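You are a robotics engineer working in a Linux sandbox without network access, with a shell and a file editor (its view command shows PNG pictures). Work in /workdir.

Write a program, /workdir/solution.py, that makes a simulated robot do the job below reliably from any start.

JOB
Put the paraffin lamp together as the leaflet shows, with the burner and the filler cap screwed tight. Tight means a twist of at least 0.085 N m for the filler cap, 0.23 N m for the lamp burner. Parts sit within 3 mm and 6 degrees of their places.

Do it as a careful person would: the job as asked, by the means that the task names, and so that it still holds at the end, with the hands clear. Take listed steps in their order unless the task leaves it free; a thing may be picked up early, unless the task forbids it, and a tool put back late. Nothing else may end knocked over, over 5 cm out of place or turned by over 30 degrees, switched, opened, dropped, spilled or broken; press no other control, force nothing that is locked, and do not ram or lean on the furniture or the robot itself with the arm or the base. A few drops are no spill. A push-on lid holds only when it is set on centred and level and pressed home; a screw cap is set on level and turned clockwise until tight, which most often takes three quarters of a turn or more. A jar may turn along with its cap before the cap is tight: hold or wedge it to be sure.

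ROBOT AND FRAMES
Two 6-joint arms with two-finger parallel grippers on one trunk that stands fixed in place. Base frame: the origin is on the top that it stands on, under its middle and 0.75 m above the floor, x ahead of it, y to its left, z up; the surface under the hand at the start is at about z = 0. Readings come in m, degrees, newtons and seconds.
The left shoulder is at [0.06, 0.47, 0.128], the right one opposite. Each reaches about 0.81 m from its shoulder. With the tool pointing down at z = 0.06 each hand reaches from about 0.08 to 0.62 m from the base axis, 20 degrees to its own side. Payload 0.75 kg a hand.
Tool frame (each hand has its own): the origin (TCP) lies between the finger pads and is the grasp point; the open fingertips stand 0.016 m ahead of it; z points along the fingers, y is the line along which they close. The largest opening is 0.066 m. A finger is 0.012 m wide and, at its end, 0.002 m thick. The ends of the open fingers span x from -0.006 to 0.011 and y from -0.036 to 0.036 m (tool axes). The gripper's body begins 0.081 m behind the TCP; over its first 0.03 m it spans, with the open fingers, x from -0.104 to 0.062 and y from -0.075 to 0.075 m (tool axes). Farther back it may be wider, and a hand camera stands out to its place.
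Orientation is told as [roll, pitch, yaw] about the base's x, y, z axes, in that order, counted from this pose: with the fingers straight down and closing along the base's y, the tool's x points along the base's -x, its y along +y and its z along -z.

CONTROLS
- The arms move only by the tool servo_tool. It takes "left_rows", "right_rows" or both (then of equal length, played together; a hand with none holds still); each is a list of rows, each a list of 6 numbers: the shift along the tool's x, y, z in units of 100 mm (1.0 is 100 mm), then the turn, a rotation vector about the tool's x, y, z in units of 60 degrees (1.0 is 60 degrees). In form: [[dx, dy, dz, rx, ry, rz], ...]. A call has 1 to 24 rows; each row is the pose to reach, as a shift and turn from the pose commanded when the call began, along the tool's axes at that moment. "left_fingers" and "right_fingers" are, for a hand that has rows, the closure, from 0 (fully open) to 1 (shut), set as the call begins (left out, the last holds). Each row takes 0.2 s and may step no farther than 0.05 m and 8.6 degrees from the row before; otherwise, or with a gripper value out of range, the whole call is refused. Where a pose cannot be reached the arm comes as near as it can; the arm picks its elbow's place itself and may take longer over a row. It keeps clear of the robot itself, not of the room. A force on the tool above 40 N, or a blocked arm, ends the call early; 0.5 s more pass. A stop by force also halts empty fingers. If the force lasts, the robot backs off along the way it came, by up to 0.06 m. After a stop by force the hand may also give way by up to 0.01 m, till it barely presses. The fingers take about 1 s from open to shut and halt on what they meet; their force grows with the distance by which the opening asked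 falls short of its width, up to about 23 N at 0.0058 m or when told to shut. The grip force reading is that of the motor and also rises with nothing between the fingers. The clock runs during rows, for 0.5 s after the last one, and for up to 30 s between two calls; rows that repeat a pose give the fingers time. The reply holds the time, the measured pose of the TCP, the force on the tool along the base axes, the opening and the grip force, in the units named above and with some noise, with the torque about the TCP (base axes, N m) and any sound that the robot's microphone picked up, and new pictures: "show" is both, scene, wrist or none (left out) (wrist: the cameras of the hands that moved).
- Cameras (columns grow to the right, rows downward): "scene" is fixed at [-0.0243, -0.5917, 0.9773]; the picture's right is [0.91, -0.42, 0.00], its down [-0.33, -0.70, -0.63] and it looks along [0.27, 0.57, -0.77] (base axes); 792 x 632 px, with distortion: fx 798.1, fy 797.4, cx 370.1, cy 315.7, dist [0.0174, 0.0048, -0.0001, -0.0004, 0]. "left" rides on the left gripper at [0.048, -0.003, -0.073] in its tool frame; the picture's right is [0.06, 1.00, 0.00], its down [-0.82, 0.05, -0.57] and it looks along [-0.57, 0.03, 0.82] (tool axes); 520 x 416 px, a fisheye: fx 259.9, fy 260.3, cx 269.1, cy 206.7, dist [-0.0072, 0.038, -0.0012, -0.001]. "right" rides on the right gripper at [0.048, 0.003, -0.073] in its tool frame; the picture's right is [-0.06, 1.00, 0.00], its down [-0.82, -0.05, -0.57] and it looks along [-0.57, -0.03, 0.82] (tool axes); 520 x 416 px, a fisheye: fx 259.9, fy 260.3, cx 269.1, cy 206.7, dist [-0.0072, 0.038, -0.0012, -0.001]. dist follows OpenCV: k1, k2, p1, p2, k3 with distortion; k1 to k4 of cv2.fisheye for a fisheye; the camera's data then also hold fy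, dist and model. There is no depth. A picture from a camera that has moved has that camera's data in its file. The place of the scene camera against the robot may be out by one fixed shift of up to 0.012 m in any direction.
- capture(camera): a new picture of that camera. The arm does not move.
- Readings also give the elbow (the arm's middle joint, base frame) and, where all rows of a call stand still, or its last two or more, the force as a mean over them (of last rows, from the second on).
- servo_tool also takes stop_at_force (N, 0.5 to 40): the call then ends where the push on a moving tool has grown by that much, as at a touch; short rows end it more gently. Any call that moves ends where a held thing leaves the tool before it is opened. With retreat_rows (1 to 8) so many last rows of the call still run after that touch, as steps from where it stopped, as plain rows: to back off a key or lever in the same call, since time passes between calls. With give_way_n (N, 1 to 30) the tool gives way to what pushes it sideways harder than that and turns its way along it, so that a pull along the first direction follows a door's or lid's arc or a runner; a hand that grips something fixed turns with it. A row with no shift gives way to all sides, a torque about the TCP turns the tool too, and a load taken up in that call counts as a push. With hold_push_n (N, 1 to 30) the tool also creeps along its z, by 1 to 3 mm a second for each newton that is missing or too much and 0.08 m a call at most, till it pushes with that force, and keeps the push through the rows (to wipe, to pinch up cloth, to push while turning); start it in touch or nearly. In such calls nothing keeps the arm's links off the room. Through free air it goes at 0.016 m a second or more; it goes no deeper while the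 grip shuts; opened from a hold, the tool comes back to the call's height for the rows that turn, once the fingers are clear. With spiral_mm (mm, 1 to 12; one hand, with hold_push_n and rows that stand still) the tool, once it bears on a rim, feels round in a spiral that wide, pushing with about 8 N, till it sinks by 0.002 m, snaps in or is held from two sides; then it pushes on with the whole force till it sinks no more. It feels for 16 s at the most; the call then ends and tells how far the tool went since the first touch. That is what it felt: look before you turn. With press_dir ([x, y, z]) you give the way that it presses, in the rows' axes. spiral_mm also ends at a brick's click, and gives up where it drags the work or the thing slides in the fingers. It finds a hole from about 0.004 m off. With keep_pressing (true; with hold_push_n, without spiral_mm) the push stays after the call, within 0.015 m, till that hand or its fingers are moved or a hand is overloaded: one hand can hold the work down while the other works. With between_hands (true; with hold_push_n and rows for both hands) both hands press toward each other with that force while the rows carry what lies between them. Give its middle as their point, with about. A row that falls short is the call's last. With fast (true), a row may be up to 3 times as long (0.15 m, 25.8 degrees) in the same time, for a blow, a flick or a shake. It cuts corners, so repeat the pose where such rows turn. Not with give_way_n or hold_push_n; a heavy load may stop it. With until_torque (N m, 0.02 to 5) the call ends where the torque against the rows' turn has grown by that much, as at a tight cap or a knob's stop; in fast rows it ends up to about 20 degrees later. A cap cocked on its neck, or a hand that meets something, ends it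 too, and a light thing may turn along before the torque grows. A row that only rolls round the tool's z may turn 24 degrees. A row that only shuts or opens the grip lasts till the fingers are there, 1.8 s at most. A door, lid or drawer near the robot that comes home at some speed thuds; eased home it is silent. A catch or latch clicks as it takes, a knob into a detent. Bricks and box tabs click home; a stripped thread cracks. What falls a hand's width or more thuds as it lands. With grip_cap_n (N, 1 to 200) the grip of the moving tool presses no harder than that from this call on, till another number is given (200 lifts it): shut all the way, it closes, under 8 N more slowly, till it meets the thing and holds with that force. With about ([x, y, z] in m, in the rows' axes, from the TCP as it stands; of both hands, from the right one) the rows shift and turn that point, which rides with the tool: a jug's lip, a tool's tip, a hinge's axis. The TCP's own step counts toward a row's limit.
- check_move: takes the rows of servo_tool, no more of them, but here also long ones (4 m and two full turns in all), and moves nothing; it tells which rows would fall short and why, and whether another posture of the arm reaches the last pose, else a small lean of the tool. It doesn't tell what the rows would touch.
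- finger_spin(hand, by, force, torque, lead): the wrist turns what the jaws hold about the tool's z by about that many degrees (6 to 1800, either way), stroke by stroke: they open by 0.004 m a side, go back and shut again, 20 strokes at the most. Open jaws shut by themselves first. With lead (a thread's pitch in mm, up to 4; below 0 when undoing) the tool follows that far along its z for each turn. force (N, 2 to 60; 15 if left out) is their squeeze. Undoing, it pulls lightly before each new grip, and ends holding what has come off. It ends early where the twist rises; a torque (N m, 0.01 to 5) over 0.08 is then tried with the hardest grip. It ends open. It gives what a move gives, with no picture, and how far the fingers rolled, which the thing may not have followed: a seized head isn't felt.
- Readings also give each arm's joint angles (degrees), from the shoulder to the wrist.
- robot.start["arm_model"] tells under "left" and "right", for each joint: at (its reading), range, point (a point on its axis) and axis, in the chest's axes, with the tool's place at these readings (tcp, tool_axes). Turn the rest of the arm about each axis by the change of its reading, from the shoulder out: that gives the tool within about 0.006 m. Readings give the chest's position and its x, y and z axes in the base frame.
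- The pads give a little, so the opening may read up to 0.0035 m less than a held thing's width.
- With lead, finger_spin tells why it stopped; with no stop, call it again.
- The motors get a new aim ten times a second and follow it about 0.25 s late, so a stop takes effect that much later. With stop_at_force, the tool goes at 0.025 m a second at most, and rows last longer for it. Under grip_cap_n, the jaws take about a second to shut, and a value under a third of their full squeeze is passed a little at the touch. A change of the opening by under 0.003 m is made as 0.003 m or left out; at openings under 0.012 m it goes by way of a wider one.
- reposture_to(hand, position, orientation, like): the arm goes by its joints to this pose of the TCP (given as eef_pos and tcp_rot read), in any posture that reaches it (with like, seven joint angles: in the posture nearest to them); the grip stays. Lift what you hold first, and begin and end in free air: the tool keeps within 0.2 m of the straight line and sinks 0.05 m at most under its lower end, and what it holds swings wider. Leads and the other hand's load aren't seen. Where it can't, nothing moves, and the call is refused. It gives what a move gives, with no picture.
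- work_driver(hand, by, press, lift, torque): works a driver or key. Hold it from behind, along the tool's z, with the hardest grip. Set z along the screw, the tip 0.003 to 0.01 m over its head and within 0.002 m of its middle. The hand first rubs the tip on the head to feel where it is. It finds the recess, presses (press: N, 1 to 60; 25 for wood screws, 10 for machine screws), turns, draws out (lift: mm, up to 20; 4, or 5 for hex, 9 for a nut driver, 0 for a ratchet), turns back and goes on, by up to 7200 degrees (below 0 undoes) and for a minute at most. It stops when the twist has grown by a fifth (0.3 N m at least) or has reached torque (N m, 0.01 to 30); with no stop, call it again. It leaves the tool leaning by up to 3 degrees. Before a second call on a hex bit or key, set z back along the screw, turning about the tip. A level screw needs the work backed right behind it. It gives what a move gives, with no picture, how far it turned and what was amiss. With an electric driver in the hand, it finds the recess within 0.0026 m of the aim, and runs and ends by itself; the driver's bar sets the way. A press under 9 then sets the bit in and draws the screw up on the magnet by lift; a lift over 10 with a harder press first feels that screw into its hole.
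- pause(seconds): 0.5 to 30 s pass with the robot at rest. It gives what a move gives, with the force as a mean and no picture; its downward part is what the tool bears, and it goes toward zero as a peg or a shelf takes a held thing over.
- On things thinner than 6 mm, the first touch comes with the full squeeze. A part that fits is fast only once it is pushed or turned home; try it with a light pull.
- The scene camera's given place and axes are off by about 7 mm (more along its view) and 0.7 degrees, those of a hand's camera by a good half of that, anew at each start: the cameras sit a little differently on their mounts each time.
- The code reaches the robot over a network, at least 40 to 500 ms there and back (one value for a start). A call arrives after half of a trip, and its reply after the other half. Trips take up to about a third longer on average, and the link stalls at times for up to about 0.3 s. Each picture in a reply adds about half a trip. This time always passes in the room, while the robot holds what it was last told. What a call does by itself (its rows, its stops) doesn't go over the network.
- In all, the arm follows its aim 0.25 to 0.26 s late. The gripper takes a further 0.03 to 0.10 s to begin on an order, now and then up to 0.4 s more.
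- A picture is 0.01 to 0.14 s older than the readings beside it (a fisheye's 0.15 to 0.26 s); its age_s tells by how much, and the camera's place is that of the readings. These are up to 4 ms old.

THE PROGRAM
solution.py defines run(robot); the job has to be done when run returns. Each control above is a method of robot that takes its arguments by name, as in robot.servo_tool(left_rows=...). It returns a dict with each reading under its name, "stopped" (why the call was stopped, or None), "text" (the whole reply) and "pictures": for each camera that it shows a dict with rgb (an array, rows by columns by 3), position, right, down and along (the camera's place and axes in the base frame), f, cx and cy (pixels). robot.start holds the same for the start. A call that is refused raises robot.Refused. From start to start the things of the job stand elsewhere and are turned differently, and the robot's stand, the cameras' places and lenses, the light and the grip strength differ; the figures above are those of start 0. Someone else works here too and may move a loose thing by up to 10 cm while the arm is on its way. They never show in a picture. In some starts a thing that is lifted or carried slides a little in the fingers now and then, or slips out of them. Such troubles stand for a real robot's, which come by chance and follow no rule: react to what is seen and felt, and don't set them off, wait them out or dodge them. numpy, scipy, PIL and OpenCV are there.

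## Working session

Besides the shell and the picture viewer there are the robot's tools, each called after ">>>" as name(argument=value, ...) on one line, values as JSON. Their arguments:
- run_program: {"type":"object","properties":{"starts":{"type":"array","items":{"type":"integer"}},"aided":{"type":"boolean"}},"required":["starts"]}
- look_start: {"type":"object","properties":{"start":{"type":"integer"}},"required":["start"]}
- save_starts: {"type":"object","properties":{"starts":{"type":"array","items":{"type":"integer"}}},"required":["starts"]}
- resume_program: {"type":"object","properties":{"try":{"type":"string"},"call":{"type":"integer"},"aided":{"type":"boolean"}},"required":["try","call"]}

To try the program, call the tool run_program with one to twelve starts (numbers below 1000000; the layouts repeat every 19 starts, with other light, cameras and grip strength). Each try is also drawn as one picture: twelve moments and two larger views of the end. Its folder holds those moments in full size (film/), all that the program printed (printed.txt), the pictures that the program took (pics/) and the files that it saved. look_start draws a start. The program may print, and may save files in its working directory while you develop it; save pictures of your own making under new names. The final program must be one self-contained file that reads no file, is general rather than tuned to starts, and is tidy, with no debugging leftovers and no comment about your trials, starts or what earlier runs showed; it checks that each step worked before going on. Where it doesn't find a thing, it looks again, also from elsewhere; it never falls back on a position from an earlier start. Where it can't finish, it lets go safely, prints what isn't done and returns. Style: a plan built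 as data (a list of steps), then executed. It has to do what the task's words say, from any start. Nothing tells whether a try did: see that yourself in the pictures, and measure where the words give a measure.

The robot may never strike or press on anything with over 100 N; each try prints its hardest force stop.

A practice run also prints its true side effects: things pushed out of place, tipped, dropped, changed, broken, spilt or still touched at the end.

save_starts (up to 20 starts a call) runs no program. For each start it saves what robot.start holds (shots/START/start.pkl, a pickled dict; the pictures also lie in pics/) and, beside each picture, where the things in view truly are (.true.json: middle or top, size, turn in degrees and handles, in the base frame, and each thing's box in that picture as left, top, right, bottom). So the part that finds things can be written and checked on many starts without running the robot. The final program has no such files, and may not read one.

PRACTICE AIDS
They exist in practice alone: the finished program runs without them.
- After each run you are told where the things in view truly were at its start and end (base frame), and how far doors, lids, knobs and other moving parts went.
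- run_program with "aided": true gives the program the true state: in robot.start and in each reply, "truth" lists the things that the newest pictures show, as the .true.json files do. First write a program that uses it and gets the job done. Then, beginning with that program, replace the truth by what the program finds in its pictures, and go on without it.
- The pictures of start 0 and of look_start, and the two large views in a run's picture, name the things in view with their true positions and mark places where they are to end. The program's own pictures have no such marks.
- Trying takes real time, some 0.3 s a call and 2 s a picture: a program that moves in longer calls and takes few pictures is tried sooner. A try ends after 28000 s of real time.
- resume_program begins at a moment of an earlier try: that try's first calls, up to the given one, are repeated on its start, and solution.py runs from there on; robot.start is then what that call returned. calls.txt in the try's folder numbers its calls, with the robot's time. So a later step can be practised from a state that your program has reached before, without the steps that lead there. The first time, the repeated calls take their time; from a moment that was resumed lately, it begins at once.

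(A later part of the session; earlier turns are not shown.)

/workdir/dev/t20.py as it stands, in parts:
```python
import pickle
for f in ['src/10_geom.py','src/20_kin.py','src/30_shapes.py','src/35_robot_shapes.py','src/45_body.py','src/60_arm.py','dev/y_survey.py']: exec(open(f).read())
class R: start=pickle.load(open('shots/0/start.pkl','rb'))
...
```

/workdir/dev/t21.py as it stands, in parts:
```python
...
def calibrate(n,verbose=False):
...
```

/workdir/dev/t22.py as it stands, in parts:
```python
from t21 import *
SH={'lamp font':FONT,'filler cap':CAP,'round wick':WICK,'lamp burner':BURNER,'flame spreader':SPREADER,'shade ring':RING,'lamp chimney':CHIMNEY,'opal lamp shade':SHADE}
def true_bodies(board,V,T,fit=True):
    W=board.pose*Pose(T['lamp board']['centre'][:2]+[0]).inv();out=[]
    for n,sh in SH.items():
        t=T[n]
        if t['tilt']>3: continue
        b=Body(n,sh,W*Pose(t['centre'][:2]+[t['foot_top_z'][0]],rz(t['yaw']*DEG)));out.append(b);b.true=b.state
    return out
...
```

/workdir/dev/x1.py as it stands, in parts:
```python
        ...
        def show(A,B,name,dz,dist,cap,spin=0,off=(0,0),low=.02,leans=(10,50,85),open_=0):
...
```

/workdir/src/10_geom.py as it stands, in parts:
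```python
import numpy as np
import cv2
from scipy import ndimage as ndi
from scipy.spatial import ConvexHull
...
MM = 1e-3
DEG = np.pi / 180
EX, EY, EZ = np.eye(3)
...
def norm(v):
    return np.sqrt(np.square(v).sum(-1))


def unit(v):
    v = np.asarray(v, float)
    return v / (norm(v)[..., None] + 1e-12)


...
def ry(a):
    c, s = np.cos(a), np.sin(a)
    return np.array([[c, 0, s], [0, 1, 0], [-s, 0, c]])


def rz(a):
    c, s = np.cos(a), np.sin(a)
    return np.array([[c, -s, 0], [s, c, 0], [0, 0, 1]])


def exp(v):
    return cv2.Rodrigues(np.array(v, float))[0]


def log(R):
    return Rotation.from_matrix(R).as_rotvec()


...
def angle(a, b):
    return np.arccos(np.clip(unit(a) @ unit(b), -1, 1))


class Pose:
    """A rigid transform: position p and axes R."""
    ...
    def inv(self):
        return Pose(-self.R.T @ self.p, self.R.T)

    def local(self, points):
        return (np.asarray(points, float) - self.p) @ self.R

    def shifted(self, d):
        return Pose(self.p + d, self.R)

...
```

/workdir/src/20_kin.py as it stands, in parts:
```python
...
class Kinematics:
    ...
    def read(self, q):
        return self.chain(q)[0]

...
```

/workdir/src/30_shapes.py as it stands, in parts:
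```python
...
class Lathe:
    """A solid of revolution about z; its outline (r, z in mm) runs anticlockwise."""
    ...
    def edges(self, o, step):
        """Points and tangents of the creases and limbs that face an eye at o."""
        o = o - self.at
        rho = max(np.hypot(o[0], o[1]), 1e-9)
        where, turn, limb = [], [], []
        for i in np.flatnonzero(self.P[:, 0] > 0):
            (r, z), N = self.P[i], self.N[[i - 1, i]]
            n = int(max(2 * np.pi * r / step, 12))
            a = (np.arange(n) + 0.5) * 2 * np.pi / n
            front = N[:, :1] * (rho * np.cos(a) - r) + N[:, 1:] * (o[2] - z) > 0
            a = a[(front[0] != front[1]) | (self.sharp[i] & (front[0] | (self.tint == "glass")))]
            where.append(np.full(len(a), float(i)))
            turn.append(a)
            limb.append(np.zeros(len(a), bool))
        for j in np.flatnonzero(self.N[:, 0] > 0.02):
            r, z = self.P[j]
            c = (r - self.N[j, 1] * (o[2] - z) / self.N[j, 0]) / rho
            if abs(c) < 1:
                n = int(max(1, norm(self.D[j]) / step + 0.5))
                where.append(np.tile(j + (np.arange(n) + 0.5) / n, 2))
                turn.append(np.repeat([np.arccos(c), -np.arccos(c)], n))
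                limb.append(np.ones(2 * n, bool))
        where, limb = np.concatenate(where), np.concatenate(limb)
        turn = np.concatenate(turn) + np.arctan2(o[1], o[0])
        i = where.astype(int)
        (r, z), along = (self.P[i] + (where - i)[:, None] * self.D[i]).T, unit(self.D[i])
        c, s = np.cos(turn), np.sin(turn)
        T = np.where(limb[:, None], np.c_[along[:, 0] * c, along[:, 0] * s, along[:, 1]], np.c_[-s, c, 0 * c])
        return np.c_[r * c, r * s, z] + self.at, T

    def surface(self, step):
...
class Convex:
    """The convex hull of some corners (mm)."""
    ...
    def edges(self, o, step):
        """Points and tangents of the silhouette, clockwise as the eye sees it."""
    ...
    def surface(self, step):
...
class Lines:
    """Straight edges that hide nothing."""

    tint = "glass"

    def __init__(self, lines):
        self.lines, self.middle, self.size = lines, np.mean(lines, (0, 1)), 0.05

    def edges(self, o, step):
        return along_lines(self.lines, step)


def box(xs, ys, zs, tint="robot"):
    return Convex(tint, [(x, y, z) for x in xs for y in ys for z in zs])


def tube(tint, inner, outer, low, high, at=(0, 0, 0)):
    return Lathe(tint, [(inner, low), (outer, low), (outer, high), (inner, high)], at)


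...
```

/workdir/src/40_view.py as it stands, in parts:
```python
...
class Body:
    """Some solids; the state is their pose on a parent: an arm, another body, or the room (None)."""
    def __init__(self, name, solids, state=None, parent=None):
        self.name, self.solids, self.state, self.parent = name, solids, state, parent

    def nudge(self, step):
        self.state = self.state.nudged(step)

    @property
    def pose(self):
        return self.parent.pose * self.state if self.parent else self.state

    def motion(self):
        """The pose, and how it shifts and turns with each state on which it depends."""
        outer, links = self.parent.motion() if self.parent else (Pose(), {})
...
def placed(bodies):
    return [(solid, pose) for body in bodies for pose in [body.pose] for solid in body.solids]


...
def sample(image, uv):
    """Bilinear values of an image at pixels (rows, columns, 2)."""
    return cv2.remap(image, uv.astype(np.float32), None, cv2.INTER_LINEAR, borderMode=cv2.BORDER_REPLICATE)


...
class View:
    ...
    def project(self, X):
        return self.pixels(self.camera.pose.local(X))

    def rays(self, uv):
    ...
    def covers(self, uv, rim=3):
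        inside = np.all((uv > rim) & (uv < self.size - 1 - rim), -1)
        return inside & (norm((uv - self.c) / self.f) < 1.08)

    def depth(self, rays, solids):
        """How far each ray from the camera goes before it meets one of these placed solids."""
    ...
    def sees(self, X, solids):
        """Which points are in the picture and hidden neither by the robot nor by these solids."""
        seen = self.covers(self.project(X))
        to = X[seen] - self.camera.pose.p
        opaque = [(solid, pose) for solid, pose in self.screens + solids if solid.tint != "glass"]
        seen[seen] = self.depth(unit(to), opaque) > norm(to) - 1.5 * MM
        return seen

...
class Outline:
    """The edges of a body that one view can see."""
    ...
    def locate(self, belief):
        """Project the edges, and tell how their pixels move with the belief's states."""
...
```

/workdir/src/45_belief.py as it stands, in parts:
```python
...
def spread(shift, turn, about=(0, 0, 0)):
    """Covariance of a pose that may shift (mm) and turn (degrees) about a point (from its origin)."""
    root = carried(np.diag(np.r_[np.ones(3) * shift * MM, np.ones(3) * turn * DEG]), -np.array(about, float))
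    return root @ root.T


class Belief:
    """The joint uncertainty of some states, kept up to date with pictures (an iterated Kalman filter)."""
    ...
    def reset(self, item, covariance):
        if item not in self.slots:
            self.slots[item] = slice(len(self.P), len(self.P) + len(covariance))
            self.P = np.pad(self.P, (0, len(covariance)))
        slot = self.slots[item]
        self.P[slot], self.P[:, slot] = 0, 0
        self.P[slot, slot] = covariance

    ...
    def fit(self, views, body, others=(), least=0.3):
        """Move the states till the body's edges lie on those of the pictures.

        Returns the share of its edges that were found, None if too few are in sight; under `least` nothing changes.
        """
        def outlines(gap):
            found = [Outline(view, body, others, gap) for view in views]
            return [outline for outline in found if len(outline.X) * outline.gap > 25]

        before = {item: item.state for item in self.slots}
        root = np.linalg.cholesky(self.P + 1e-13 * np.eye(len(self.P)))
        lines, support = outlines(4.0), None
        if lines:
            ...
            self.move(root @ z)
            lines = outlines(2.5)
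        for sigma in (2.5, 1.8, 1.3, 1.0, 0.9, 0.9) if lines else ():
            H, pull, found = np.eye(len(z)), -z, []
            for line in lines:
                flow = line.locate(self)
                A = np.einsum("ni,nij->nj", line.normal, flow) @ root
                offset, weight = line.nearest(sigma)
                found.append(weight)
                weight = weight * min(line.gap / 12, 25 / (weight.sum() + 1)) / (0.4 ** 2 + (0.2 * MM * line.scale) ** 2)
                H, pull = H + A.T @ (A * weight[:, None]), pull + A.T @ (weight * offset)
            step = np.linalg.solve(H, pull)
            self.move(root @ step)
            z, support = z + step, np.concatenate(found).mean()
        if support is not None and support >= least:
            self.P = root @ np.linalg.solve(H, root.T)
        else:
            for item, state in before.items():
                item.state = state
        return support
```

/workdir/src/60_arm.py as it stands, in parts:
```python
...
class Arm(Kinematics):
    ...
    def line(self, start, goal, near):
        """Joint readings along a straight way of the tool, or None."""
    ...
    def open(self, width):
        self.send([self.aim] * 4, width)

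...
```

View /workdir/tmp/a.png

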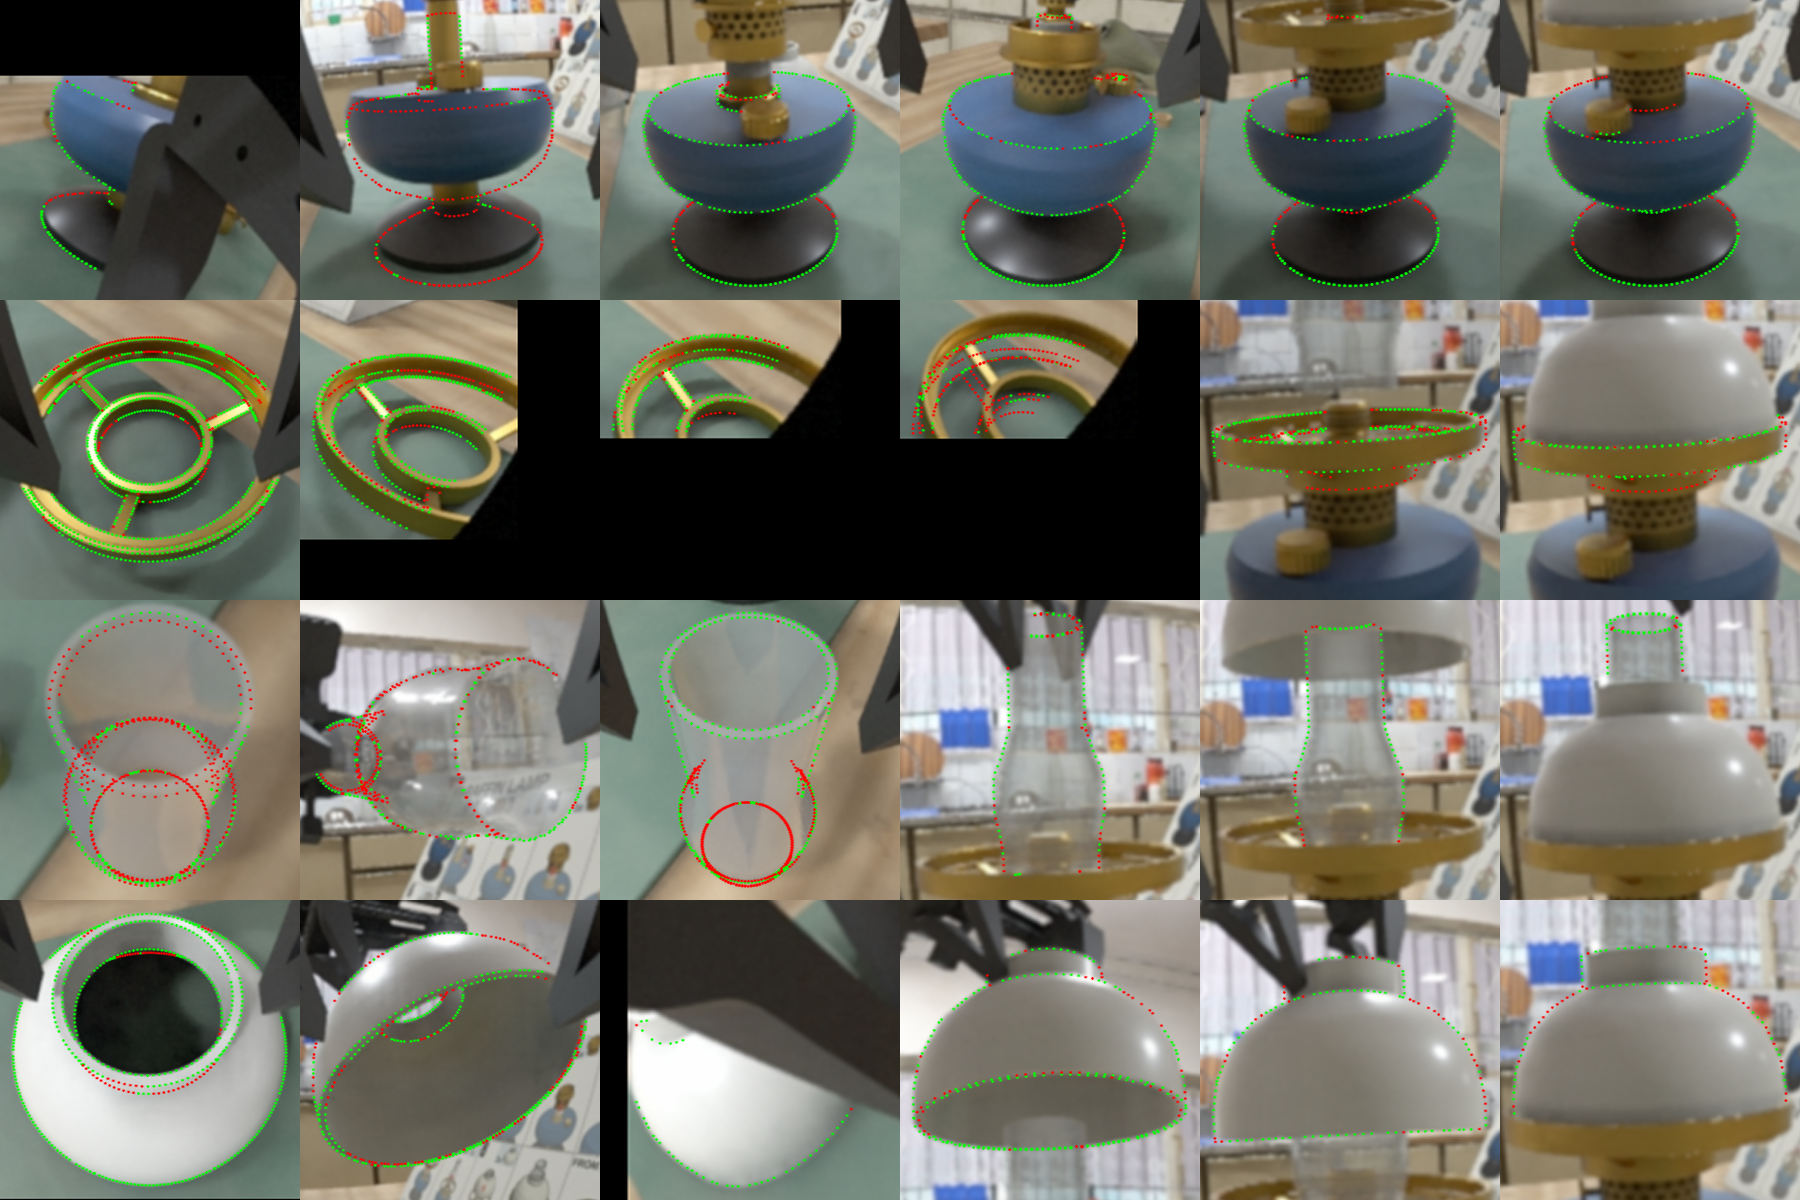

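```bash
cd /workdir; cat > src/37_part_shapes.py <<'E'


# ---------------------------------------------------------------- the shapes of the job's things

BOARD_TOP = 12 * MM
BOARD = [box((-150, 150), (-370, 370), (0, 12), "green")]
HOLDER = [tube("wood", 6.5, 12.5, 0, 12)]
FONT = [Lathe("blue", [(0, 43), (16.7, 43), (34.6, 46.6), (55.3, 56.3), (65.4, 66.5), (70.2, 79.2), (71.1, 97),
                       (66.4, 108), (0, 108)]),
        Lathe("dark", [(0, 0), (63, 0), (63, 4.5), (44, 13), (25.4, 22.4), (16.7, 27.5), (16.7, 43), (0, 43)]),
        tube("brass", 17.4, 20.6, 108, 116), tube("brass", 6.4, 10.8, 108, 165),
        tube("brass", 4, 7.7, 108, 120.4, at=(52, 0, 0))]
CAP = [Lathe("brass", [(0, 11.3), (8.5, 11.3), (8.5, 0), (12.2, 0), (12.2, 13.2), (11.3, 14), (0, 14)])]
WICK = [tube("white", 12, 14.9, 20, 53), tube("brass", 12.3, 15.1, 0, 20)]
BURNER = [Lathe("brass", [(16.1, 13), (17.8, 9.4), (22.3, 9.4), (22.3, 0), (25.3, 0), (25.3, 31), (34, 31), (34, 34),
                          (28.8, 34), (28.8, 50), (26.3, 50), (26.3, 34), (16.1, 34)])]
SPREADER = [Lathe("brass", [(0, 0), (4.5, 0), (5.7, 2.3), (5.7, 20), (12, 20), (12, 32.4), (10.7, 35), (0, 35)])]
RING = [Lathe("brass", [(61.2, 16.3), (71.2, 16.3), (71.2, 28), (68.8, 28), (68.8, 19), (61.2, 19)]),
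        tube("brass", 30.1, 34.5, 0, 11),
        *(Convex("brass", np.array([(x, y, z + up) for x, z in ((34, 6), (61, 15)) for y in (-2.5, 2.5)
                                    for up in (0, 3)]) @ rz(turn * DEG).T) for turn in (30, 150, 270))]
CHIMNEY = [Lathe("glass", [(23.3, 0), (25, 0), (25, 12.5), (26.2, 24), (28.4, 33.5), (28.5, 44), (28.2, 54),
                           (23.9, 63.7), (19.7, 77.3), (19.6, 134), (17.7, 134), (17.7, 77.3), (26.3, 54),
                           (26.3, 33.5), (23.3, 12.5)])]
SHADE = [Lathe("white", [(63.3, 0), (65.8, 0), (66.1, 13.5), (63.7, 28.4), (56.7, 44.1), (45.8, 55.7), (36.2, 61.4),
                         (29.8, 64.1), (29.8, 80), (26.6, 80), (26.6, 61.8), (42, 54), (54.5, 42), (61, 27)])]
E
python3 - <<'E'
p='src/30_shapes.py';s=open(p).read()
s=s.replace('(self.sharp[i] & (front[0] | (self.tint == "glass")))','(self.sharp[i] & front[0])')
s=s.replace('''    tint = "glass"

    def __init__(self, lines):
        self.lines, self.middle, self.size = lines, np.mean(lines, (0, 1)), 0.05
''','''    def __init__(self, lines):
        self.tint, self.lines, self.middle, self.size = "robot", lines, np.mean(lines, (0, 1)), 0.05

    def hit(self, o, d):
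        return np.inf
''')
open(p,'w').write(s)
p='src/40_view.py';s=open(p).read()
s=s.replace('''        opaque = [(solid, pose) for solid, pose in self.screens + solids if solid.tint != "glass"]
        seen[seen] = self.depth(unit(to), opaque)''','''        seen[seen] = self.depth(unit(to), self.screens + solids)''')
s=s.replace('''        self.name, self.solids, self.state, self.parent = name, solids, state, parent

''','''        self.name, self.solids, self.state, self.parent = name, solids, state, parent

    @cached_property
    def points(self):
        return np.vstack([solid.surface(max(4 * MM, solid.size / 9)) for solid in self.solids])

    @cached_property
    def middle(self):
        return EZ * self.points[:, 2].max() / 2

''')
open(p,'w').write(s)
p='src/10_geom.py';s=open(p).read()
s=s.replace("import numpy as np\nimport cv2\n","from functools import cached_property\n\nimport cv2\nimport numpy as np\n")
open(p,'w').write(s)
p='src/45_belief.py';s=open(p).read()
s=s.replace("""        Returns the share of its edges that were found, None if too few are in sight; under `least` nothing changes.
""","""        Returns the share of its edges that were found, or None if too few are in sight; under the
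        share `least`, nothing changes. `length` is then how many pixels of edge were looked for.
""").replace("""            z, support = z + step, np.concatenate(found).mean()
""","""            self.length = sum(len(line.X) * line.gap for line in lines)
            z, support = z + step, sum(found) / self.length
""").replace("found.append(weight)","found.append(weight.sum() * line.gap)")
open(p,'w').write(s)
E
cat > src/50_find.py <<'E'


# ---------------------------------------------------------------- finding things

def grid(corner, cell, shape):
    return np.stack(np.meshgrid(*map(np.arange, shape), indexing="ij"), -1) * cell + corner


def find_board(views):
    """The board's rough pose: where its rectangle best covers the green of the pictures."""
    X = grid((-0.1, -0.7, BOARD_TOP), 0.01, (100, 150, 1))[:, :, 0]
    green, count = 0, 1e-3
    for view in views:
        rgb, seen = sample(view.rgb, view.project(X)), view.sees(X.reshape(-1, 3), []).reshape(X.shape[:2])
        green, count = green + seen * np.clip(np.log(rgb[..., 1] / rgb[..., 0]) / 0.15 - 0.3, -1, 1), count + seen
    around, best = grid((-0.45, -0.45, BOARD_TOP / 2), 0.01, (91, 91, 1)).reshape(-1, 3), []
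    for turn in np.arange(-90, 90, 3) * DEG:
        away = BOARD[0].distance(around @ rz(turn)).reshape(91, 91)
        match = cv2.filter2D(green / count, -1, np.where(away < 0, 1.0, -1.0 * (away < 0.04)), borderType=0)
        best.append((match.max(), Pose(X.reshape(-1, 3)[match.argmax()] * [1, 1, 0], rz(turn))))
    return max(best, key=lambda found: found[0])[1]


def ground(board, X):
    """The height of what lies under these points: board or table."""
    return BOARD_TOP * (BOARD[0].distance(board.pose.local(X * [1, 1, 0] + EZ * BOARD_TOP / 2)) < 0)


def set_down(body, R, over, board):
    """The body's pose with these axes, resting with its middle over a point."""
    pose = Pose(over - R @ body.middle, R)
    X = pose(body.points)
    return pose.shifted(EZ * (ground(board, X) - X[:, 2]).max())


def resting(body, board, shift):
    """How a loose body may differ from its pose: freely along the ground, and in tilt at the board's edge."""
    pose = body.pose
    level = np.ptp(ground(board, pose(body.points))) == 0 and pose(body.points)[:, 2].min() < BOARD_TOP + 3 * MM
    tilt = np.clip(angle(pose.z, EZ * np.sign(pose.z[2] + 1e-9)) / DEG, 0.5, 2.5) if level else 2 * shift
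    return spread([shift, shift, 0.5 if level else shift / 2], [tilt, tilt, 2.5 * shift], pose.R @ body.middle)


def blueness(view, board):
    """For each pixel, how much bluer it is than the blends of the board's and the table's colours."""
    X = grid((-0.23, -0.45, BOARD_TOP / 2), 0.02, (24, 46, 1)).reshape(-1, 3)
    away, X = BOARD[0].distance(X), board.pose(X)
    seen, tones = view.sees(X, []), np.diff(np.log(view.rgb))
    zones = seen & (away < 0), seen & (away > 0.02)
    if min(zone.sum() for zone in zones) < 25:
        return None
    green, wood = (np.median(sample(tones, view.project(X[zone])[None])[0], 0) for zone in zones)
    slope = np.clip((green[1] - wood[1]) / max(green[0] - wood[0], 0.1), 0.1, 0.7)
    return tones[..., 1] - green[1] - slope * (tones[..., 0] - green[0])


class Clutter:
    """Whatever else stands on the table, as columns up to the first height that a picture sees through."""

    CORNER, CELL, SHAPE = np.array([-0.06, -0.7, 0.005]), 0.01, (90, 140, 40)

    def __init__(self, heights):
        solid = np.arange(self.SHAPE[2]) < heights[..., None]
        solid[0, 0, 0] = True
        self.table = (ndi.distance_transform_edt(~solid) - ndi.distance_transform_edt(solid)) * self.CELL

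    def distance(self, X):
        return ndi.map_coordinates(self.table, ((X - self.CORNER) / self.CELL).T, order=1, mode="nearest")


class Evidence:
    """The colours that some pictures give to the space over the table."""

    CORNER, CELL, SHAPE = np.array([-0.06, -0.52, 0.0025]), 5 * MM, (164, 228, 30)
    BANDS = {"brass": (-9, -0.09), "white": (0.05, 0.24), "dark": (0.05, 0.24), "glass": (0.035, 0.2),
             "blue": (0.2, 9)}

    def __init__(self, views, board, known):
        self.board, self.known = board, []
        self.casts = {view: cast for view in views for cast in [blueness(view, board)] if cast is not None}
        self.cells = {view: self.pixels(view, grid(self.CORNER, self.CELL, self.SHAPE)) for view in self.casts}
        self.open = {view: np.ones(cast.shape, bool) for view, cast in self.casts.items()}
        for view in self.casts:
            self.cover(view, view.screens)
        for body in known:
            self.explain(body)

    @staticmethod
    def pixels(view, X):
        uv = view.project(X)
        return np.int32((np.rint(uv) @ [1, view.size[0]]) * view.covers(uv))

    def cover(self, view, solids):
        uv = grid((1, 1), 3, (view.size + 2) // 3)
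        hidden = np.isfinite(view.depth(view.rays(uv).reshape(-1, 3), solids)).reshape(uv.shape[:2]).T
        hidden = ndi.binary_dilation(hidden).repeat(3, 0).repeat(3, 1)
        self.open[view] &= ~hidden[:view.size[1], :view.size[0]]
        self.open[view][0, 0] = False

    def explain(self, body):
        self.known.append(body)
        for view in self.casts:
            self.cover(view, placed([body]))

    def volume(self, tint):
        """From 1 where all pictures show this tint to -1 where all show table or board."""
        (low, high), total, count = self.BANDS[tint], 0, 1.0
        for view, cast in self.casts.items():
            match = np.clip(np.minimum(cast - low, high - cast) / 0.03 + 0.5, 0, 1)
            vote = np.float32(match - (1 - match) * np.where(np.abs(cast) < 0.1, 1, 0.3)) * self.open[view]
            total, count = total + vote.ravel()[self.cells[view]], count + self.open[view].ravel()[self.cells[view]]
        return total / count

    def clutter(self):
        X, through, blocked = grid(Clutter.CORNER, Clutter.CELL, Clutter.SHAPE[:2] + (28,)), 0, 0
        for view, cast in self.casts.items():
            at, plain = self.pixels(view, X), ndi.binary_opening(np.abs(cast) < 0.035, iterations=2)
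            through = through + (plain & self.open[view]).ravel()[at]
            blocked = blocked + (~plain & self.open[view]).ravel()[at]
        heights = np.cumprod(through == 0, 2).sum(2) * (blocked[..., 0] > 1)
        return Clutter(ndi.grey_closing(ndi.grey_opening(heights, 4), 4))

    def matches(self, body, R, volumes):
        """For each place on the ground, how well the body with these axes fills its tints and no more."""
        rng, inner = np.random.default_rng(0), []
        for solid in body.solids:
            inner += [(solid.tint, point) for point in solid.surface(5 * MM)]
        inner = [inner[i] for i in rng.choice(len(inner), 70)]
        X = (np.array([point for _, point in inner]) - body.middle) @ R.T
        floor = ((body.points - body.middle) @ R[2]).min()
        outer = ConvexHull(X[:, :2]).vertices
        outer = X[outer] + 12 * MM * unit(X[outer] * [1, 1, 0])
        probes = [(tint, x, 1 / len(X)) for (tint, _), x in zip(inner, X)]
        probes += [(body.solids[0].tint, x, -0.5 / len(outer)) for x in outer]
        maps = np.zeros((2,) + self.SHAPE[:2], np.float32)
        for level in (0, 1):
            for tint, x, weight in probes:
                i, j, k = np.rint((x + EZ * (level * BOARD_TOP - floor - self.CORNER[2])) / self.CELL).astype(int)
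                maps[level] += weight * volumes[tint][np.clip(k, 0, self.SHAPE[2] - 1),
                                                      20 + i:20 + i + self.SHAPE[0], 20 + j:20 + j + self.SHAPE[1]]
        return np.where(self.on_board, maps[1], maps[0])

    def find(self, body, tilts):
        """Put the body where colours and edges agree best; it may rest at any of these tilts (degrees)."""
        volumes = {tint: np.pad(self.volume(tint).transpose(2, 0, 1), ((0, 0), (20, 20), (20, 20)))
                   for tint in {solid.tint for solid in body.solids}}
        places = grid(self.CORNER, self.CELL, self.SHAPE[:2] + (1,)).reshape(-1, 3)
        self.on_board = ground(self.board, places).reshape(self.SHAPE[:2]) > 0
        guesses = []
        for tilt in tilts:
            turns = [rz(heading * DEG) @ ry(tilt * DEG) for heading in range(0, 360, 20 if tilt % 180 else 360)]
            maps = np.array([self.matches(body, R, volumes) for R in turns])
            top = maps.max(0)
            for at in np.flatnonzero(top == ndi.maximum_filter(top, 7)):
                best = maps.reshape(len(turns), -1)[:, at].argmax()
                guesses.append((top.flat[at], turns[best], places[at]))
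        guesses.sort(key=lambda guess: -guess[0])
        trials = []
        for match, R, place in guesses[:6]:
            if match > 0.6 * guesses[0][0]:
                trial = Body(body.name, body.solids, set_down(body, R, place, self.board))
                trials.append((self.test(trial), match, trial))
        return trials

    def test(self, trial):
        belief = Belief()
        belief.reset(trial, resting(trial, self.board, 4))
        support = belief.fit(list(self.casts), trial, self.known, 0)
        return (support or 0), belief.length if support else 0
E
cat > dev/t23.py <<'E'
from t22 import *
TILTS={'lamp font':[0],'opal lamp shade':[0,180],'shade ring':[0,17,180],'lamp burner':[0,20,90,180],'lamp chimney':[0,96,180],'round wick':[0,90,180],'flame spreader':[0,75,180],'filler cap':[0,90,180]}
for n in map(int,sys.argv[1:]):
    room,board,V,T=calibrate(n);t0=time.time();E=Evidence(V,board,[]);W=board.pose*Pose(T['lamp board']['centre'][:2]+[0]).inv();print('start',n,'%.1f'%(time.time()-t0))
    for name,tl in TILTS.items():
        t0=time.time();b=Body(name,SH[name]);tr=E.find(b,tl);c=W(T[name]['centre'])
        print(' ',name[-7:],T[name]['tilt'],'%.1fs'%(time.time()-t0),' | '.join('m%.2f s%.2f L%d d%d t%d'%(m,s,L,norm(x.pose(x.middle)-c)*1e3,angle(x.pose.z,EZ)/DEG) for (s,L),m,x in tr))
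        E.explain(max(tr,key=lambda t:t[1]+t[0][0])[2])
E
python3 dev/t23.py 5 17 7 3
```

```text
start 5 1.1
  mp font 0 1.0s m0.48 s0.51 L3752 d1 t0 | m0.46 s0.08 L4562 d356 t0 | m0.45 s0.09 L4182 d404 t1 | m0.42 s0.10 L4427 d378 t0 | m0.42 s0.07 L3320 d487 t0 | m0.41 s0.05 L3812 d451 t0
  p shade 0 0.4s m0.80 s0.59 L1980 d0 t0 | m0.64 s0.09 L2740 d283 t0 | m0.64 s0.08 L2555 d7 t179 | m0.59 s0.12 L1510 d231 t0 | m0.57 s0.07 L1865 d205 t0 | m0.55 s0.09 L2197 d203 t0
  de ring 0 0.6s m0.92 s0.49 L6080 d1 t0 | m0.76 s0.32 L6535 d5 t11
   burner 22 0.5s m0.99 s0.33 L1812 d9 t20 | m0.98 s0.28 L1425 d3 t96 | m0.91 s0.26 L1772 d3 t162 | m0.81 s0.31 L1612 d6 t12
  chimney 96 0.5s m0.76 s0.42 L1690 d3 t96 | m0.72 s0.21 L1347 d147 t93 | m0.66 s0.13 L1215 d326 t93 | m0.62 s0.16 L1332 d242 t94 | m0.62 s0.16 L1650 d96 t95 | m0.62 s0.12 L1620 d150 t95
  nd wick 0 0.4s m0.43 s0.44 L200 d636 t90 | m0.34 s0.46 L102 d417 t89 | m0.32 s0.12 L992 d371 t89 | m0.30 s0.15 L142 d468 t89 | m0.30 s0.08 L292 d369 t89 | m0.29 s0.08 L955 d421 t89
  preader 0 0.4s m0.98 s0.44 L290 d498 t179 | m0.94 s0.61 L445 d0 t0 | m0.78 s0.15 L212 d494 t0 | m0.73 s0.19 L457 d17 t74 | m0.72 s0.16 L227 d497 t74 | m0.61 s0.21 L630 d6 t179
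  ler cap 0 0.3s m1.00 s0.18 L212 d5 t90 | m0.93 s0.36 L272 d1 t179 | m0.92 s0.65 L260 d1 t0
start 17 1.1
  mp font 0 0.8s m0.52 s0.44 L3650 d1 t0 | m0.48 s0.08 L2482 d574 t0 | m0.45 s0.08 L2725 d527 t0 | m0.45 s0.11 L2627 d543 t0 | m0.43 s0.11 L2510 d581 t0 | m0.43 s0.10 L2545 d559 t0
  p shade 0 0.4s m0.75 s0.64 L2062 d0 t0 | m0.63 s0.09 L1932 d250 t0 | m0.59 s0.08 L1597 d213 t0 | m0.57 s0.16 L2212 d39 t179 | m0.57 s0.08 L2470 d7 t179 | m0.57 s0.12 L1702 d192 t0
  de ring 17 0.4s m1.05 s0.47 L6280 d0 t16
   burner 0 0.6s m1.03 s0.20 L1890 d9 t91 | m1.03 s0.22 L1990 d18 t92 | m1.02 s0.33 L1967 d7 t22 | m0.89 s0.51 L2177 d1 t0 | m0.82 s0.25 L2112 d2 t179
  chimney 96 0.4s m0.72 s0.23 L1070 d502 t98 | m0.64 s0.21 L1097 d620 t96 | m0.63 s0.20 L732 d6 t87 | m0.62 s0.15 L775 d712 t93 | m0.61 s0.18 L1202 d549 t94 | m0.61 s0.14 L1025 d609 t95
  nd wick 0 0.4s m0.44 s0.16 L627 d281 t88 | m0.44 s0.21 L350 d361 t89 | m0.37 s0.31 L220 d465 t89 | m0.34 s0.13 L760 d284 t90 | m0.33 s0.13 L495 d331 t89 | m0.32 s0.14 L355 d353 t0
  preader 0 0.4s m0.81 s0.53 L337 d3 t1 | m0.79 s0.28 L432 d330 t179 | m0.79 s0.23 L355 d337 t74 | m0.69 s0.26 L320 d15 t60 | m0.59 s0.34 L285 d333 t0 | m0.59 s0.20 L452 d9 t175
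  ler cap 180 0.3s m0.98 s0.30 L277 d9 t91 | m0.89 s0.39 L377 d1 t179 | m0.80 s0.31 L352 d1 t0
start 7 1.0
  mp font 0 0.9s m0.62 s0.50 L4932 d1 t0 | m0.43 s0.08 L3650 d396 t0 | m0.42 s0.09 L3350 d443 t0 | m0.42 s0.07 L3672 d432 t0 | m0.41 s0.08 L2620 d517 t1 | m0.41 s0.07 L3110 d490 t0
  p shade 0 0.4s m0.70 s0.50 L1820 d3 t1 | m0.60 s0.12 L2552 d328 t0 | m0.56 s0.10 L2077 d8 t156 | m0.56 s0.14 L1542 d167 t0 | m0.56 s0.11 L2182 d176 t0 | m0.55 s0.10 L2262 d209 t0
  de ring 0 0.6s m0.95 s0.48 L7822 d2 t0 | m0.81 s0.48 L7677 d4 t0
   burner 0 0.5s m1.03 s0.35 L2902 d4 t19 | m0.98 s0.22 L1682 d11 t87 | m0.98 s0.53 L2812 d2 t1 | m0.88 s0.28 L2835 d3 t168
  chimney 0 0.5s m0.74 s0.39 L1712 d1 t0 | m0.70 s0.13 L1735 d63 t95 | m0.67 s0.16 L1507 d108 t96 | m0.65 s0.17 L1365 d219 t96 | m0.65 s0.21 L1660 d90 t100 | m0.64 s0.16 L1005 d277 t99
  nd wick 0 0.4s m0.43 s0.22 L237 d631 t89 | m0.40 s0.18 L497 d425 t179 | m0.40 s0.12 L480 d437 t89 | m0.39 s0.15 L542 d442 t89 | m0.39 s0.25 L415 d465 t86 | m0.36 s0.11 L605 d425 t179
  preader 90 0.3s m0.86 s0.34 L772 d127 t172 | m0.81 s0.37 L170 d3 t76 | m0.75 s0.21 L342 d8 t179 | m0.75 s0.21 L305 d580 t73 | m0.74 s0.13 L297 d703 t179 | m0.73 s0.25 L310 d546 t73
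  ler cap 0 0.3s m0.94 s0.36 L280 d126 t89 | m0.89 s0.25 L227 d611 t89 | m0.86 s0.19 L290 d593 t90 | m0.82 s0.24 L290 d126 t179 | m0.81 s0.22 L247 d644 t90 | m0.80 s0.20 L230 d699 t90
start 3 1.0
  mp font 0 0.8s m0.51 s0.51 L3112 d1 t0 | m0.43 s0.09 L2987 d470 t0 | m0.42 s0.10 L3395 d426 t0 | m0.41 s0.08 L2605 d532 t0 | m0.41 s0.13 L2792 d481 t0 | m0.41 s0.10 L3127 d492 t0
  p shade 0 0.3s m0.68 s0.57 L1787 d0 t0 | m0.65 s0.19 L1200 d258 t0 | m0.64 s0.11 L1847 d284 t0 | m0.62 s0.09 L2170 d18 t179 | m0.62 s0.10 L1757 d222 t0 | m0.60 s0.10 L1112 d390 t179
  de ring 0 0.5s m0.98 s0.44 L6397 d2 t0 | m0.75 s0.35 L6670 d5 t6
   burner 19 0.6s m0.98 s0.22 L1680 d7 t88 | m0.96 s0.45 L1757 d1 t17 | m0.79 s0.44 L1737 d1 t18 | m0.65 s0.22 L1910 d8 t171 | m0.61 s0.11 L1220 d402 t90 | m0.61 s0.08 L1315 d393 t20
  chimney 0 0.4s m0.66 s0.25 L910 d336 t97 | m0.66 s0.12 L780 d442 t96 | m0.66 s0.18 L990 d342 t95 | m0.66 s0.18 L720 d439 t96 | m0.64 s0.12 L790 d462 t94 | m0.63 s0.18 L795 d454 t95
  nd wick 90 0.4s m0.62 s0.49 L477 d2 t90 | m0.43 s0.03 L517 d790 t90 | m0.42 s0.05 L567 d834 t90 | m0.40 s0.03 L477 d809 t89 | m0.40 s0.08 L555 d843 t0 | m0.40 s0.07 L530 d780 t88
  preader 0 0.4s m1.10 s0.68 L422 d0 t0 | m0.80 s0.21 L407 d17 t75 | m0.74 s0.34 L170 d740 t75 | m0.73 s0.27 L235 d276 t74 | m0.70 s0.23 L557 d6 t179 | m0.70 s0.18 L267 d738 t179
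  ler cap 0 0.3s m0.99 s0.38 L250 d5 t90 | m0.89 s0.64 L272 d0 t0 | m0.87 s0.46 L280 d0 t179 | m0.72 s0.31 L182 d514 t90 | m0.70 s0.15 L232 d459 t89 | m0.65 s0.23 L245 d510 t179
```

```bash
cd /workdir; python3 - <<'E'
p='src/50_find.py';s=open(p).read()
s=s.replace("-0.5 / len(outer)","-1 / len(outer)")
s=s[:s.index("    def find(self")]+'''    def guesses(self, body, tilts):
        """Poses at which the colours suggest the body, resting at one of these tilts (degrees)."""
        volumes = {tint: np.pad(self.volume(tint).transpose(2, 0, 1), ((0, 0), (20, 20), (20, 20)))
                   for tint in {solid.tint for solid in body.solids}}
        for tilt in tilts:
            turns = [rz(heading * DEG) @ ry(tilt * DEG) for heading in range(0, 360, 15 if tilt % 180 else 360)]
            maps = np.array([self.matches(body, R, volumes) for R in turns])
            top = maps.max(0)
            peaks = np.flatnonzero((top == ndi.maximum_filter(top, 7)) & (top > max(0.15, top.max() / 2)))
            for at in peaks[np.argsort(-top.flat[peaks])][:4]:
                best, place = maps.reshape(len(turns), -1)[:, at].argmax(), self.places[at]
                pose = set_down(body, turns[best], place, self.board)
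                yield pose, top.flat[at]
                X = pose(body.points)
                off = ground(self.board, X) == 0
                if tilt % 180:
                    yield set_down(body, turns[best - len(turns) // 2], place, self.board), top.flat[at]
                elif 0.3 < off.mean() < 1:
                    outward = unit((X[off].mean(0) - X[~off].mean(0)) * [1, 1, 0])
                    lean = exp(np.cross(EZ, outward) * 18 * DEG)
                    yield set_down(body, lean @ turns[best], place, self.board), top.flat[at]

    def test(self, body, pose, shift):
        """Fit the body from this pose; returns where it ends and the share and length of its edges that show."""
        trial, belief = Body(body.name, body.solids, pose), Belief()
        trial.points = body.points
        belief.reset(trial, resting(trial, self.board, shift))
        support = belief.fit(list(self.casts), trial, self.known, 0)
        return trial.state, support or 0, belief.length if support else 0

    def find(self, body, tilts):
        """The body's likeliest pose, and how sure that is."""
        trials = [(*self.test(body, pose, 4), match) for pose, match in self.guesses(body, tilts)]
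        trials.sort(key=lambda trial: -sureness(*trial[1:]))
        trials = [(*self.test(body, pose, 3), match) for pose, _, _, match in trials[:3]] + trials
        self.trials = trials
        return max([(sureness(*trial[1:]), trial[0]) for trial in trials] or [(0, None)], key=lambda best: best[0])

    def turn(self, body):
        """Turn the body about its axis till its solids off the axis lie on their edges."""
        sides = Body("sides", [s for s in body.solids if norm(s.middle[:2]) > 0.01])
        axial = Body("rest", [s for s in body.solids if s not in sides.solids], body.pose)

        def merit(pose):
            sides.state = pose
            outlines = [Outline(view, sides, self.known + [axial]) for view in self.casts]
            return sum(o.merit(o.uv[None], 0)[0] - 0.15 * len(o.X) for o in outlines if len(o.locate(Belief())))

        if sides.solids:
            turns = np.arange(0, 360 / len(sides.solids), 3) * DEG
            body.state = max((body.pose * Pose(R=rz(turn)) for turn in turns), key=merit)
            body.state = self.test(body, body.state, 1)[0]

    def assign(self, wanted):
        """Place the wanted bodies (each with its tilts), the surest first; returns those not found."""
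        found = {body: self.find(body, tilts) for body, tilts in wanted.items()}
        while found:
            body = max(found, key=lambda candidate: found[candidate][0])
            if found[body][0] < 1.5:
                break
            body.sure, body.state, body.parent = *found.pop(body), None
            self.turn(body)
            self.explain(body)
            for other, (_, pose) in found.items():
                if pose is None or norm(pose.p - body.state.p) < 0.15 or found[other][0] < 5:
                    found[other] = self.find(other, wanted[other])
        return list(found)


def sureness(support, length, match):
    return (support - 0.18) * np.sqrt(length) * min(match + 0.3, 1)
'''
s=s.replace('''        for view in self.casts:
            self.cover(view, view.screens)
''','''        self.places = grid(self.CORNER, self.CELL, self.SHAPE[:2] + (1,)).reshape(-1, 3)
        self.on_board = ground(board, self.places).reshape(self.SHAPE[:2]) > 0
        for view in self.casts:
            self.cover(view, view.screens)
''')
open(p,'w').write(s)
E
cat > dev/t23.py <<'E'
from t22 import *
TILTS={'lamp font':[0],'opal lamp shade':[0,180],'shade ring':[0,180],'lamp burner':[0,100,180],'lamp chimney':[0,96,180],'round wick':[0,90,180],'flame spreader':[0,75,180],'filler cap':[0,90,180]}
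def detect(n):
    room,board,V,T=calibrate(n);t0=time.time();E=Evidence(V,board,[]);W=board.pose*Pose(T['lamp board']['centre'][:2]+[0]).inv()
    Bs={Body(name,SH[name]):tl for name,tl in TILTS.items()};miss=E.assign(Bs);L=[]
    for b in Bs:
        if b in miss: L.append('MISS '+b.name);continue
        t=T[b.name];d=norm(b.pose(b.middle)-W(t['centre']))*1e3;dt=angle(b.pose.z,EZ)/DEG-t['tilt'];yaw=np.arctan2(b.pose.R[1,0],b.pose.R[0,0])/DEG-t['yaw']
        L.append('%s %.0f d%.0f t%.0f%s%s'%(b.name.split()[-1][:4],b.sure,d,dt,' y%.0f'%((yaw+180)%360-180) if 'font' in b.name else ' y%.0f'%((yaw+60)%120-60) if 'ring' in b.name else '',' !!!' if d>5 or abs(dt)>6 else ''))
    print(n,'%.0fs'%(time.time()-t0),' | '.join(L),flush=True);return E,V,Bs,board
if __name__=='__main__':
    for n in map(int,sys.argv[1:]): detect(n)
E
export OMP_NUM_THREADS=1 OPENBLAS_NUM_THREADS=1; (python3 dev/t23.py 0 1 2 3 4 5 6 7 8 9 > tmp/o1.txt 2>&1 & python3 dev/t23.py 10 11 12 13 14 15 16 17 18 > tmp/o2.txt 2>&1; wait); cat tmp/o1.txt tmp/o2.txt
```

```text
0 25s font 26 d1 t0 y-0 | shad 21 d1 t0 | ring 27 d1 t1 y0 | burn 18 d1 t1 | chim 2 d431 t104 !!! | wick 2 d398 t1 !!! | spre 11 d2 t0 | cap 12 d2 t0
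1 12s font 19 d2 t0 y-0 | shad 21 d2 t1 | ring 23 d2 t1 y0 | burn 16 d2 t1 | chim 11 d2 t1 | wick 12 d2 t0 | spre 8 d2 t0 | cap 8 d1 t0
2 18s MISS lamp font | shad 19 d1 t0 | ring 27 d2 t1 y0 | burn 13 d3 t-1 | chim 11 d2 t-1 | wick 9 d3 t0 | spre 10 d1 t0 | cap 6 d2 t0
3 12s font 18 d2 t0 y1 | shad 16 d1 t0 | ring 21 d2 t0 y0 | burn 11 d2 t-1 | chim 9 d2 t1 | wick 7 d2 t1 | spre 10 d1 t0 | cap 7 d1 t0
4 19s font 17 d2 t0 y-0 | shad 16 d1 t0 | ring 24 d2 t1 y-0 | burn 13 d1 t1 | chim 3 d428 t96 !!! | wick 10 d1 t0 | spre 4 d2 t0 | cap 5 d2 t-0
5 19s font 20 d2 t0 y0 | shad 19 d1 t1 | ring 24 d2 t1 y1 | burn 14 d1 t0 | chim 10 d4 t0 | wick 3 d635 t83 !!! | spre 10 d1 t0 | cap 8 d1 t0
6 14s font 14 d3 t0 y-1 | shad 22 d1 t1 | ring 21 d2 t1 y0 | burn 12 d2 t0 | chim 8 d1 t0 | wick 7 d1 t0 | spre 8 d2 t0 | cap 8 d3 t0
7 22s font 23 d2 t1 y2 | shad 17 d2 t0 | ring 27 d3 t0 y1 | burn 19 d2 t1 | chim 8 d3 t1 | wick 3 d630 t87 !!! | spre 4 d4 t-13 !!! | cap 11 d2 t3
8 17s font 15 d2 t0 y1 | shad 17 d2 t0 | ring 24 d1 t0 y1 | burn 13 d2 t2 | chim 8 d3 t1 | MISS round wick | spre 8 d2 t0 | cap 8 d2 t0
9 18s font 17 d3 t0 y-0 | shad 18 d0 t0 | ring 22 d2 t1 y0 | burn 14 d1 t2 | chim 8 d2 t0 | wick 8 d3 t1 | spre 10 d1 t0 | cap 4 d3 t0
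10 15s font 17 d2 t1 y-1 | shad 11 d1 t0 | ring 25 d1 t0 y-0 | burn 13 d3 t-1 | chim 9 d3 t-0 | wick 11 d5 t0 | spre 8 d3 t0 | cap 8 d4 t6
11 17s font 22 d2 t0 y1 | shad 21 d2 t0 | ring 27 d1 t1 y-0 | burn 14 d1 t1 | chim 9 d2 t0 | wick 3 d522 t78 !!! | spre 6 d1 t0 | cap 9 d3 t0
12 13s font 16 d6 t0 y-1 !!! | shad 17 d2 t0 | ring 23 d3 t1 y0 | burn 14 d3 t-2 | chim 8 d2 t0 | wick 11 d1 t4 | spre 6 d1 t0 | cap 7 d2 t0
13 16s font 19 d1 t1 y1 | shad 7 d7 t13 !!! | ring 18 d4 t1 y2 | burn 14 d2 t1 | chim 11 d3 t0 | wick 12 d4 t0 | spre 8 d6 t1 !!! | cap 6 d2 t180 !!!
14 17s font 18 d2 t0 y0 | shad 12 d1 t0 | ring 21 d1 t1 y0 | burn 15 d1 t1 | chim 9 d2 t1 | MISS round wick | spre 7 d1 t0 | cap 7 d2 t1
15 14s font 22 d2 t1 y0 | shad 17 d2 t0 | ring 28 d1 t0 y1 | burn 16 d2 t1 | chim 8 d2 t0 | wick 6 d1 t180 !!! | spre 10 d2 t0 | cap 12 d2 t0
16 12s font 13 d2 t1 y-1 | shad 18 d2 t0 | ring 24 d2 t1 y1 | burn 14 d2 t0 | chim 8 d1 t1 | wick 9 d3 t-2 | spre 7 d1 t0 | cap 10 d1 t0
17 21s font 15 d2 t0 y-1 | shad 21 d1 t0 | ring 23 d1 t-0 y-2 | burn 15 d2 t1 | chim 6 d2 t0 | wick 2 d468 t91 !!! | spre 7 d4 t2 | cap 4 d1 t-0
18 19s font 24 d2 t0 y1 | shad 18 d3 t0 | ring 28 d2 t1 y0 | burn 14 d3 t1 | chim 11 d2 t0 | wick 2 d204 t86 !!! | spre 9 d2 t0 | cap 10 d3 t0
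```

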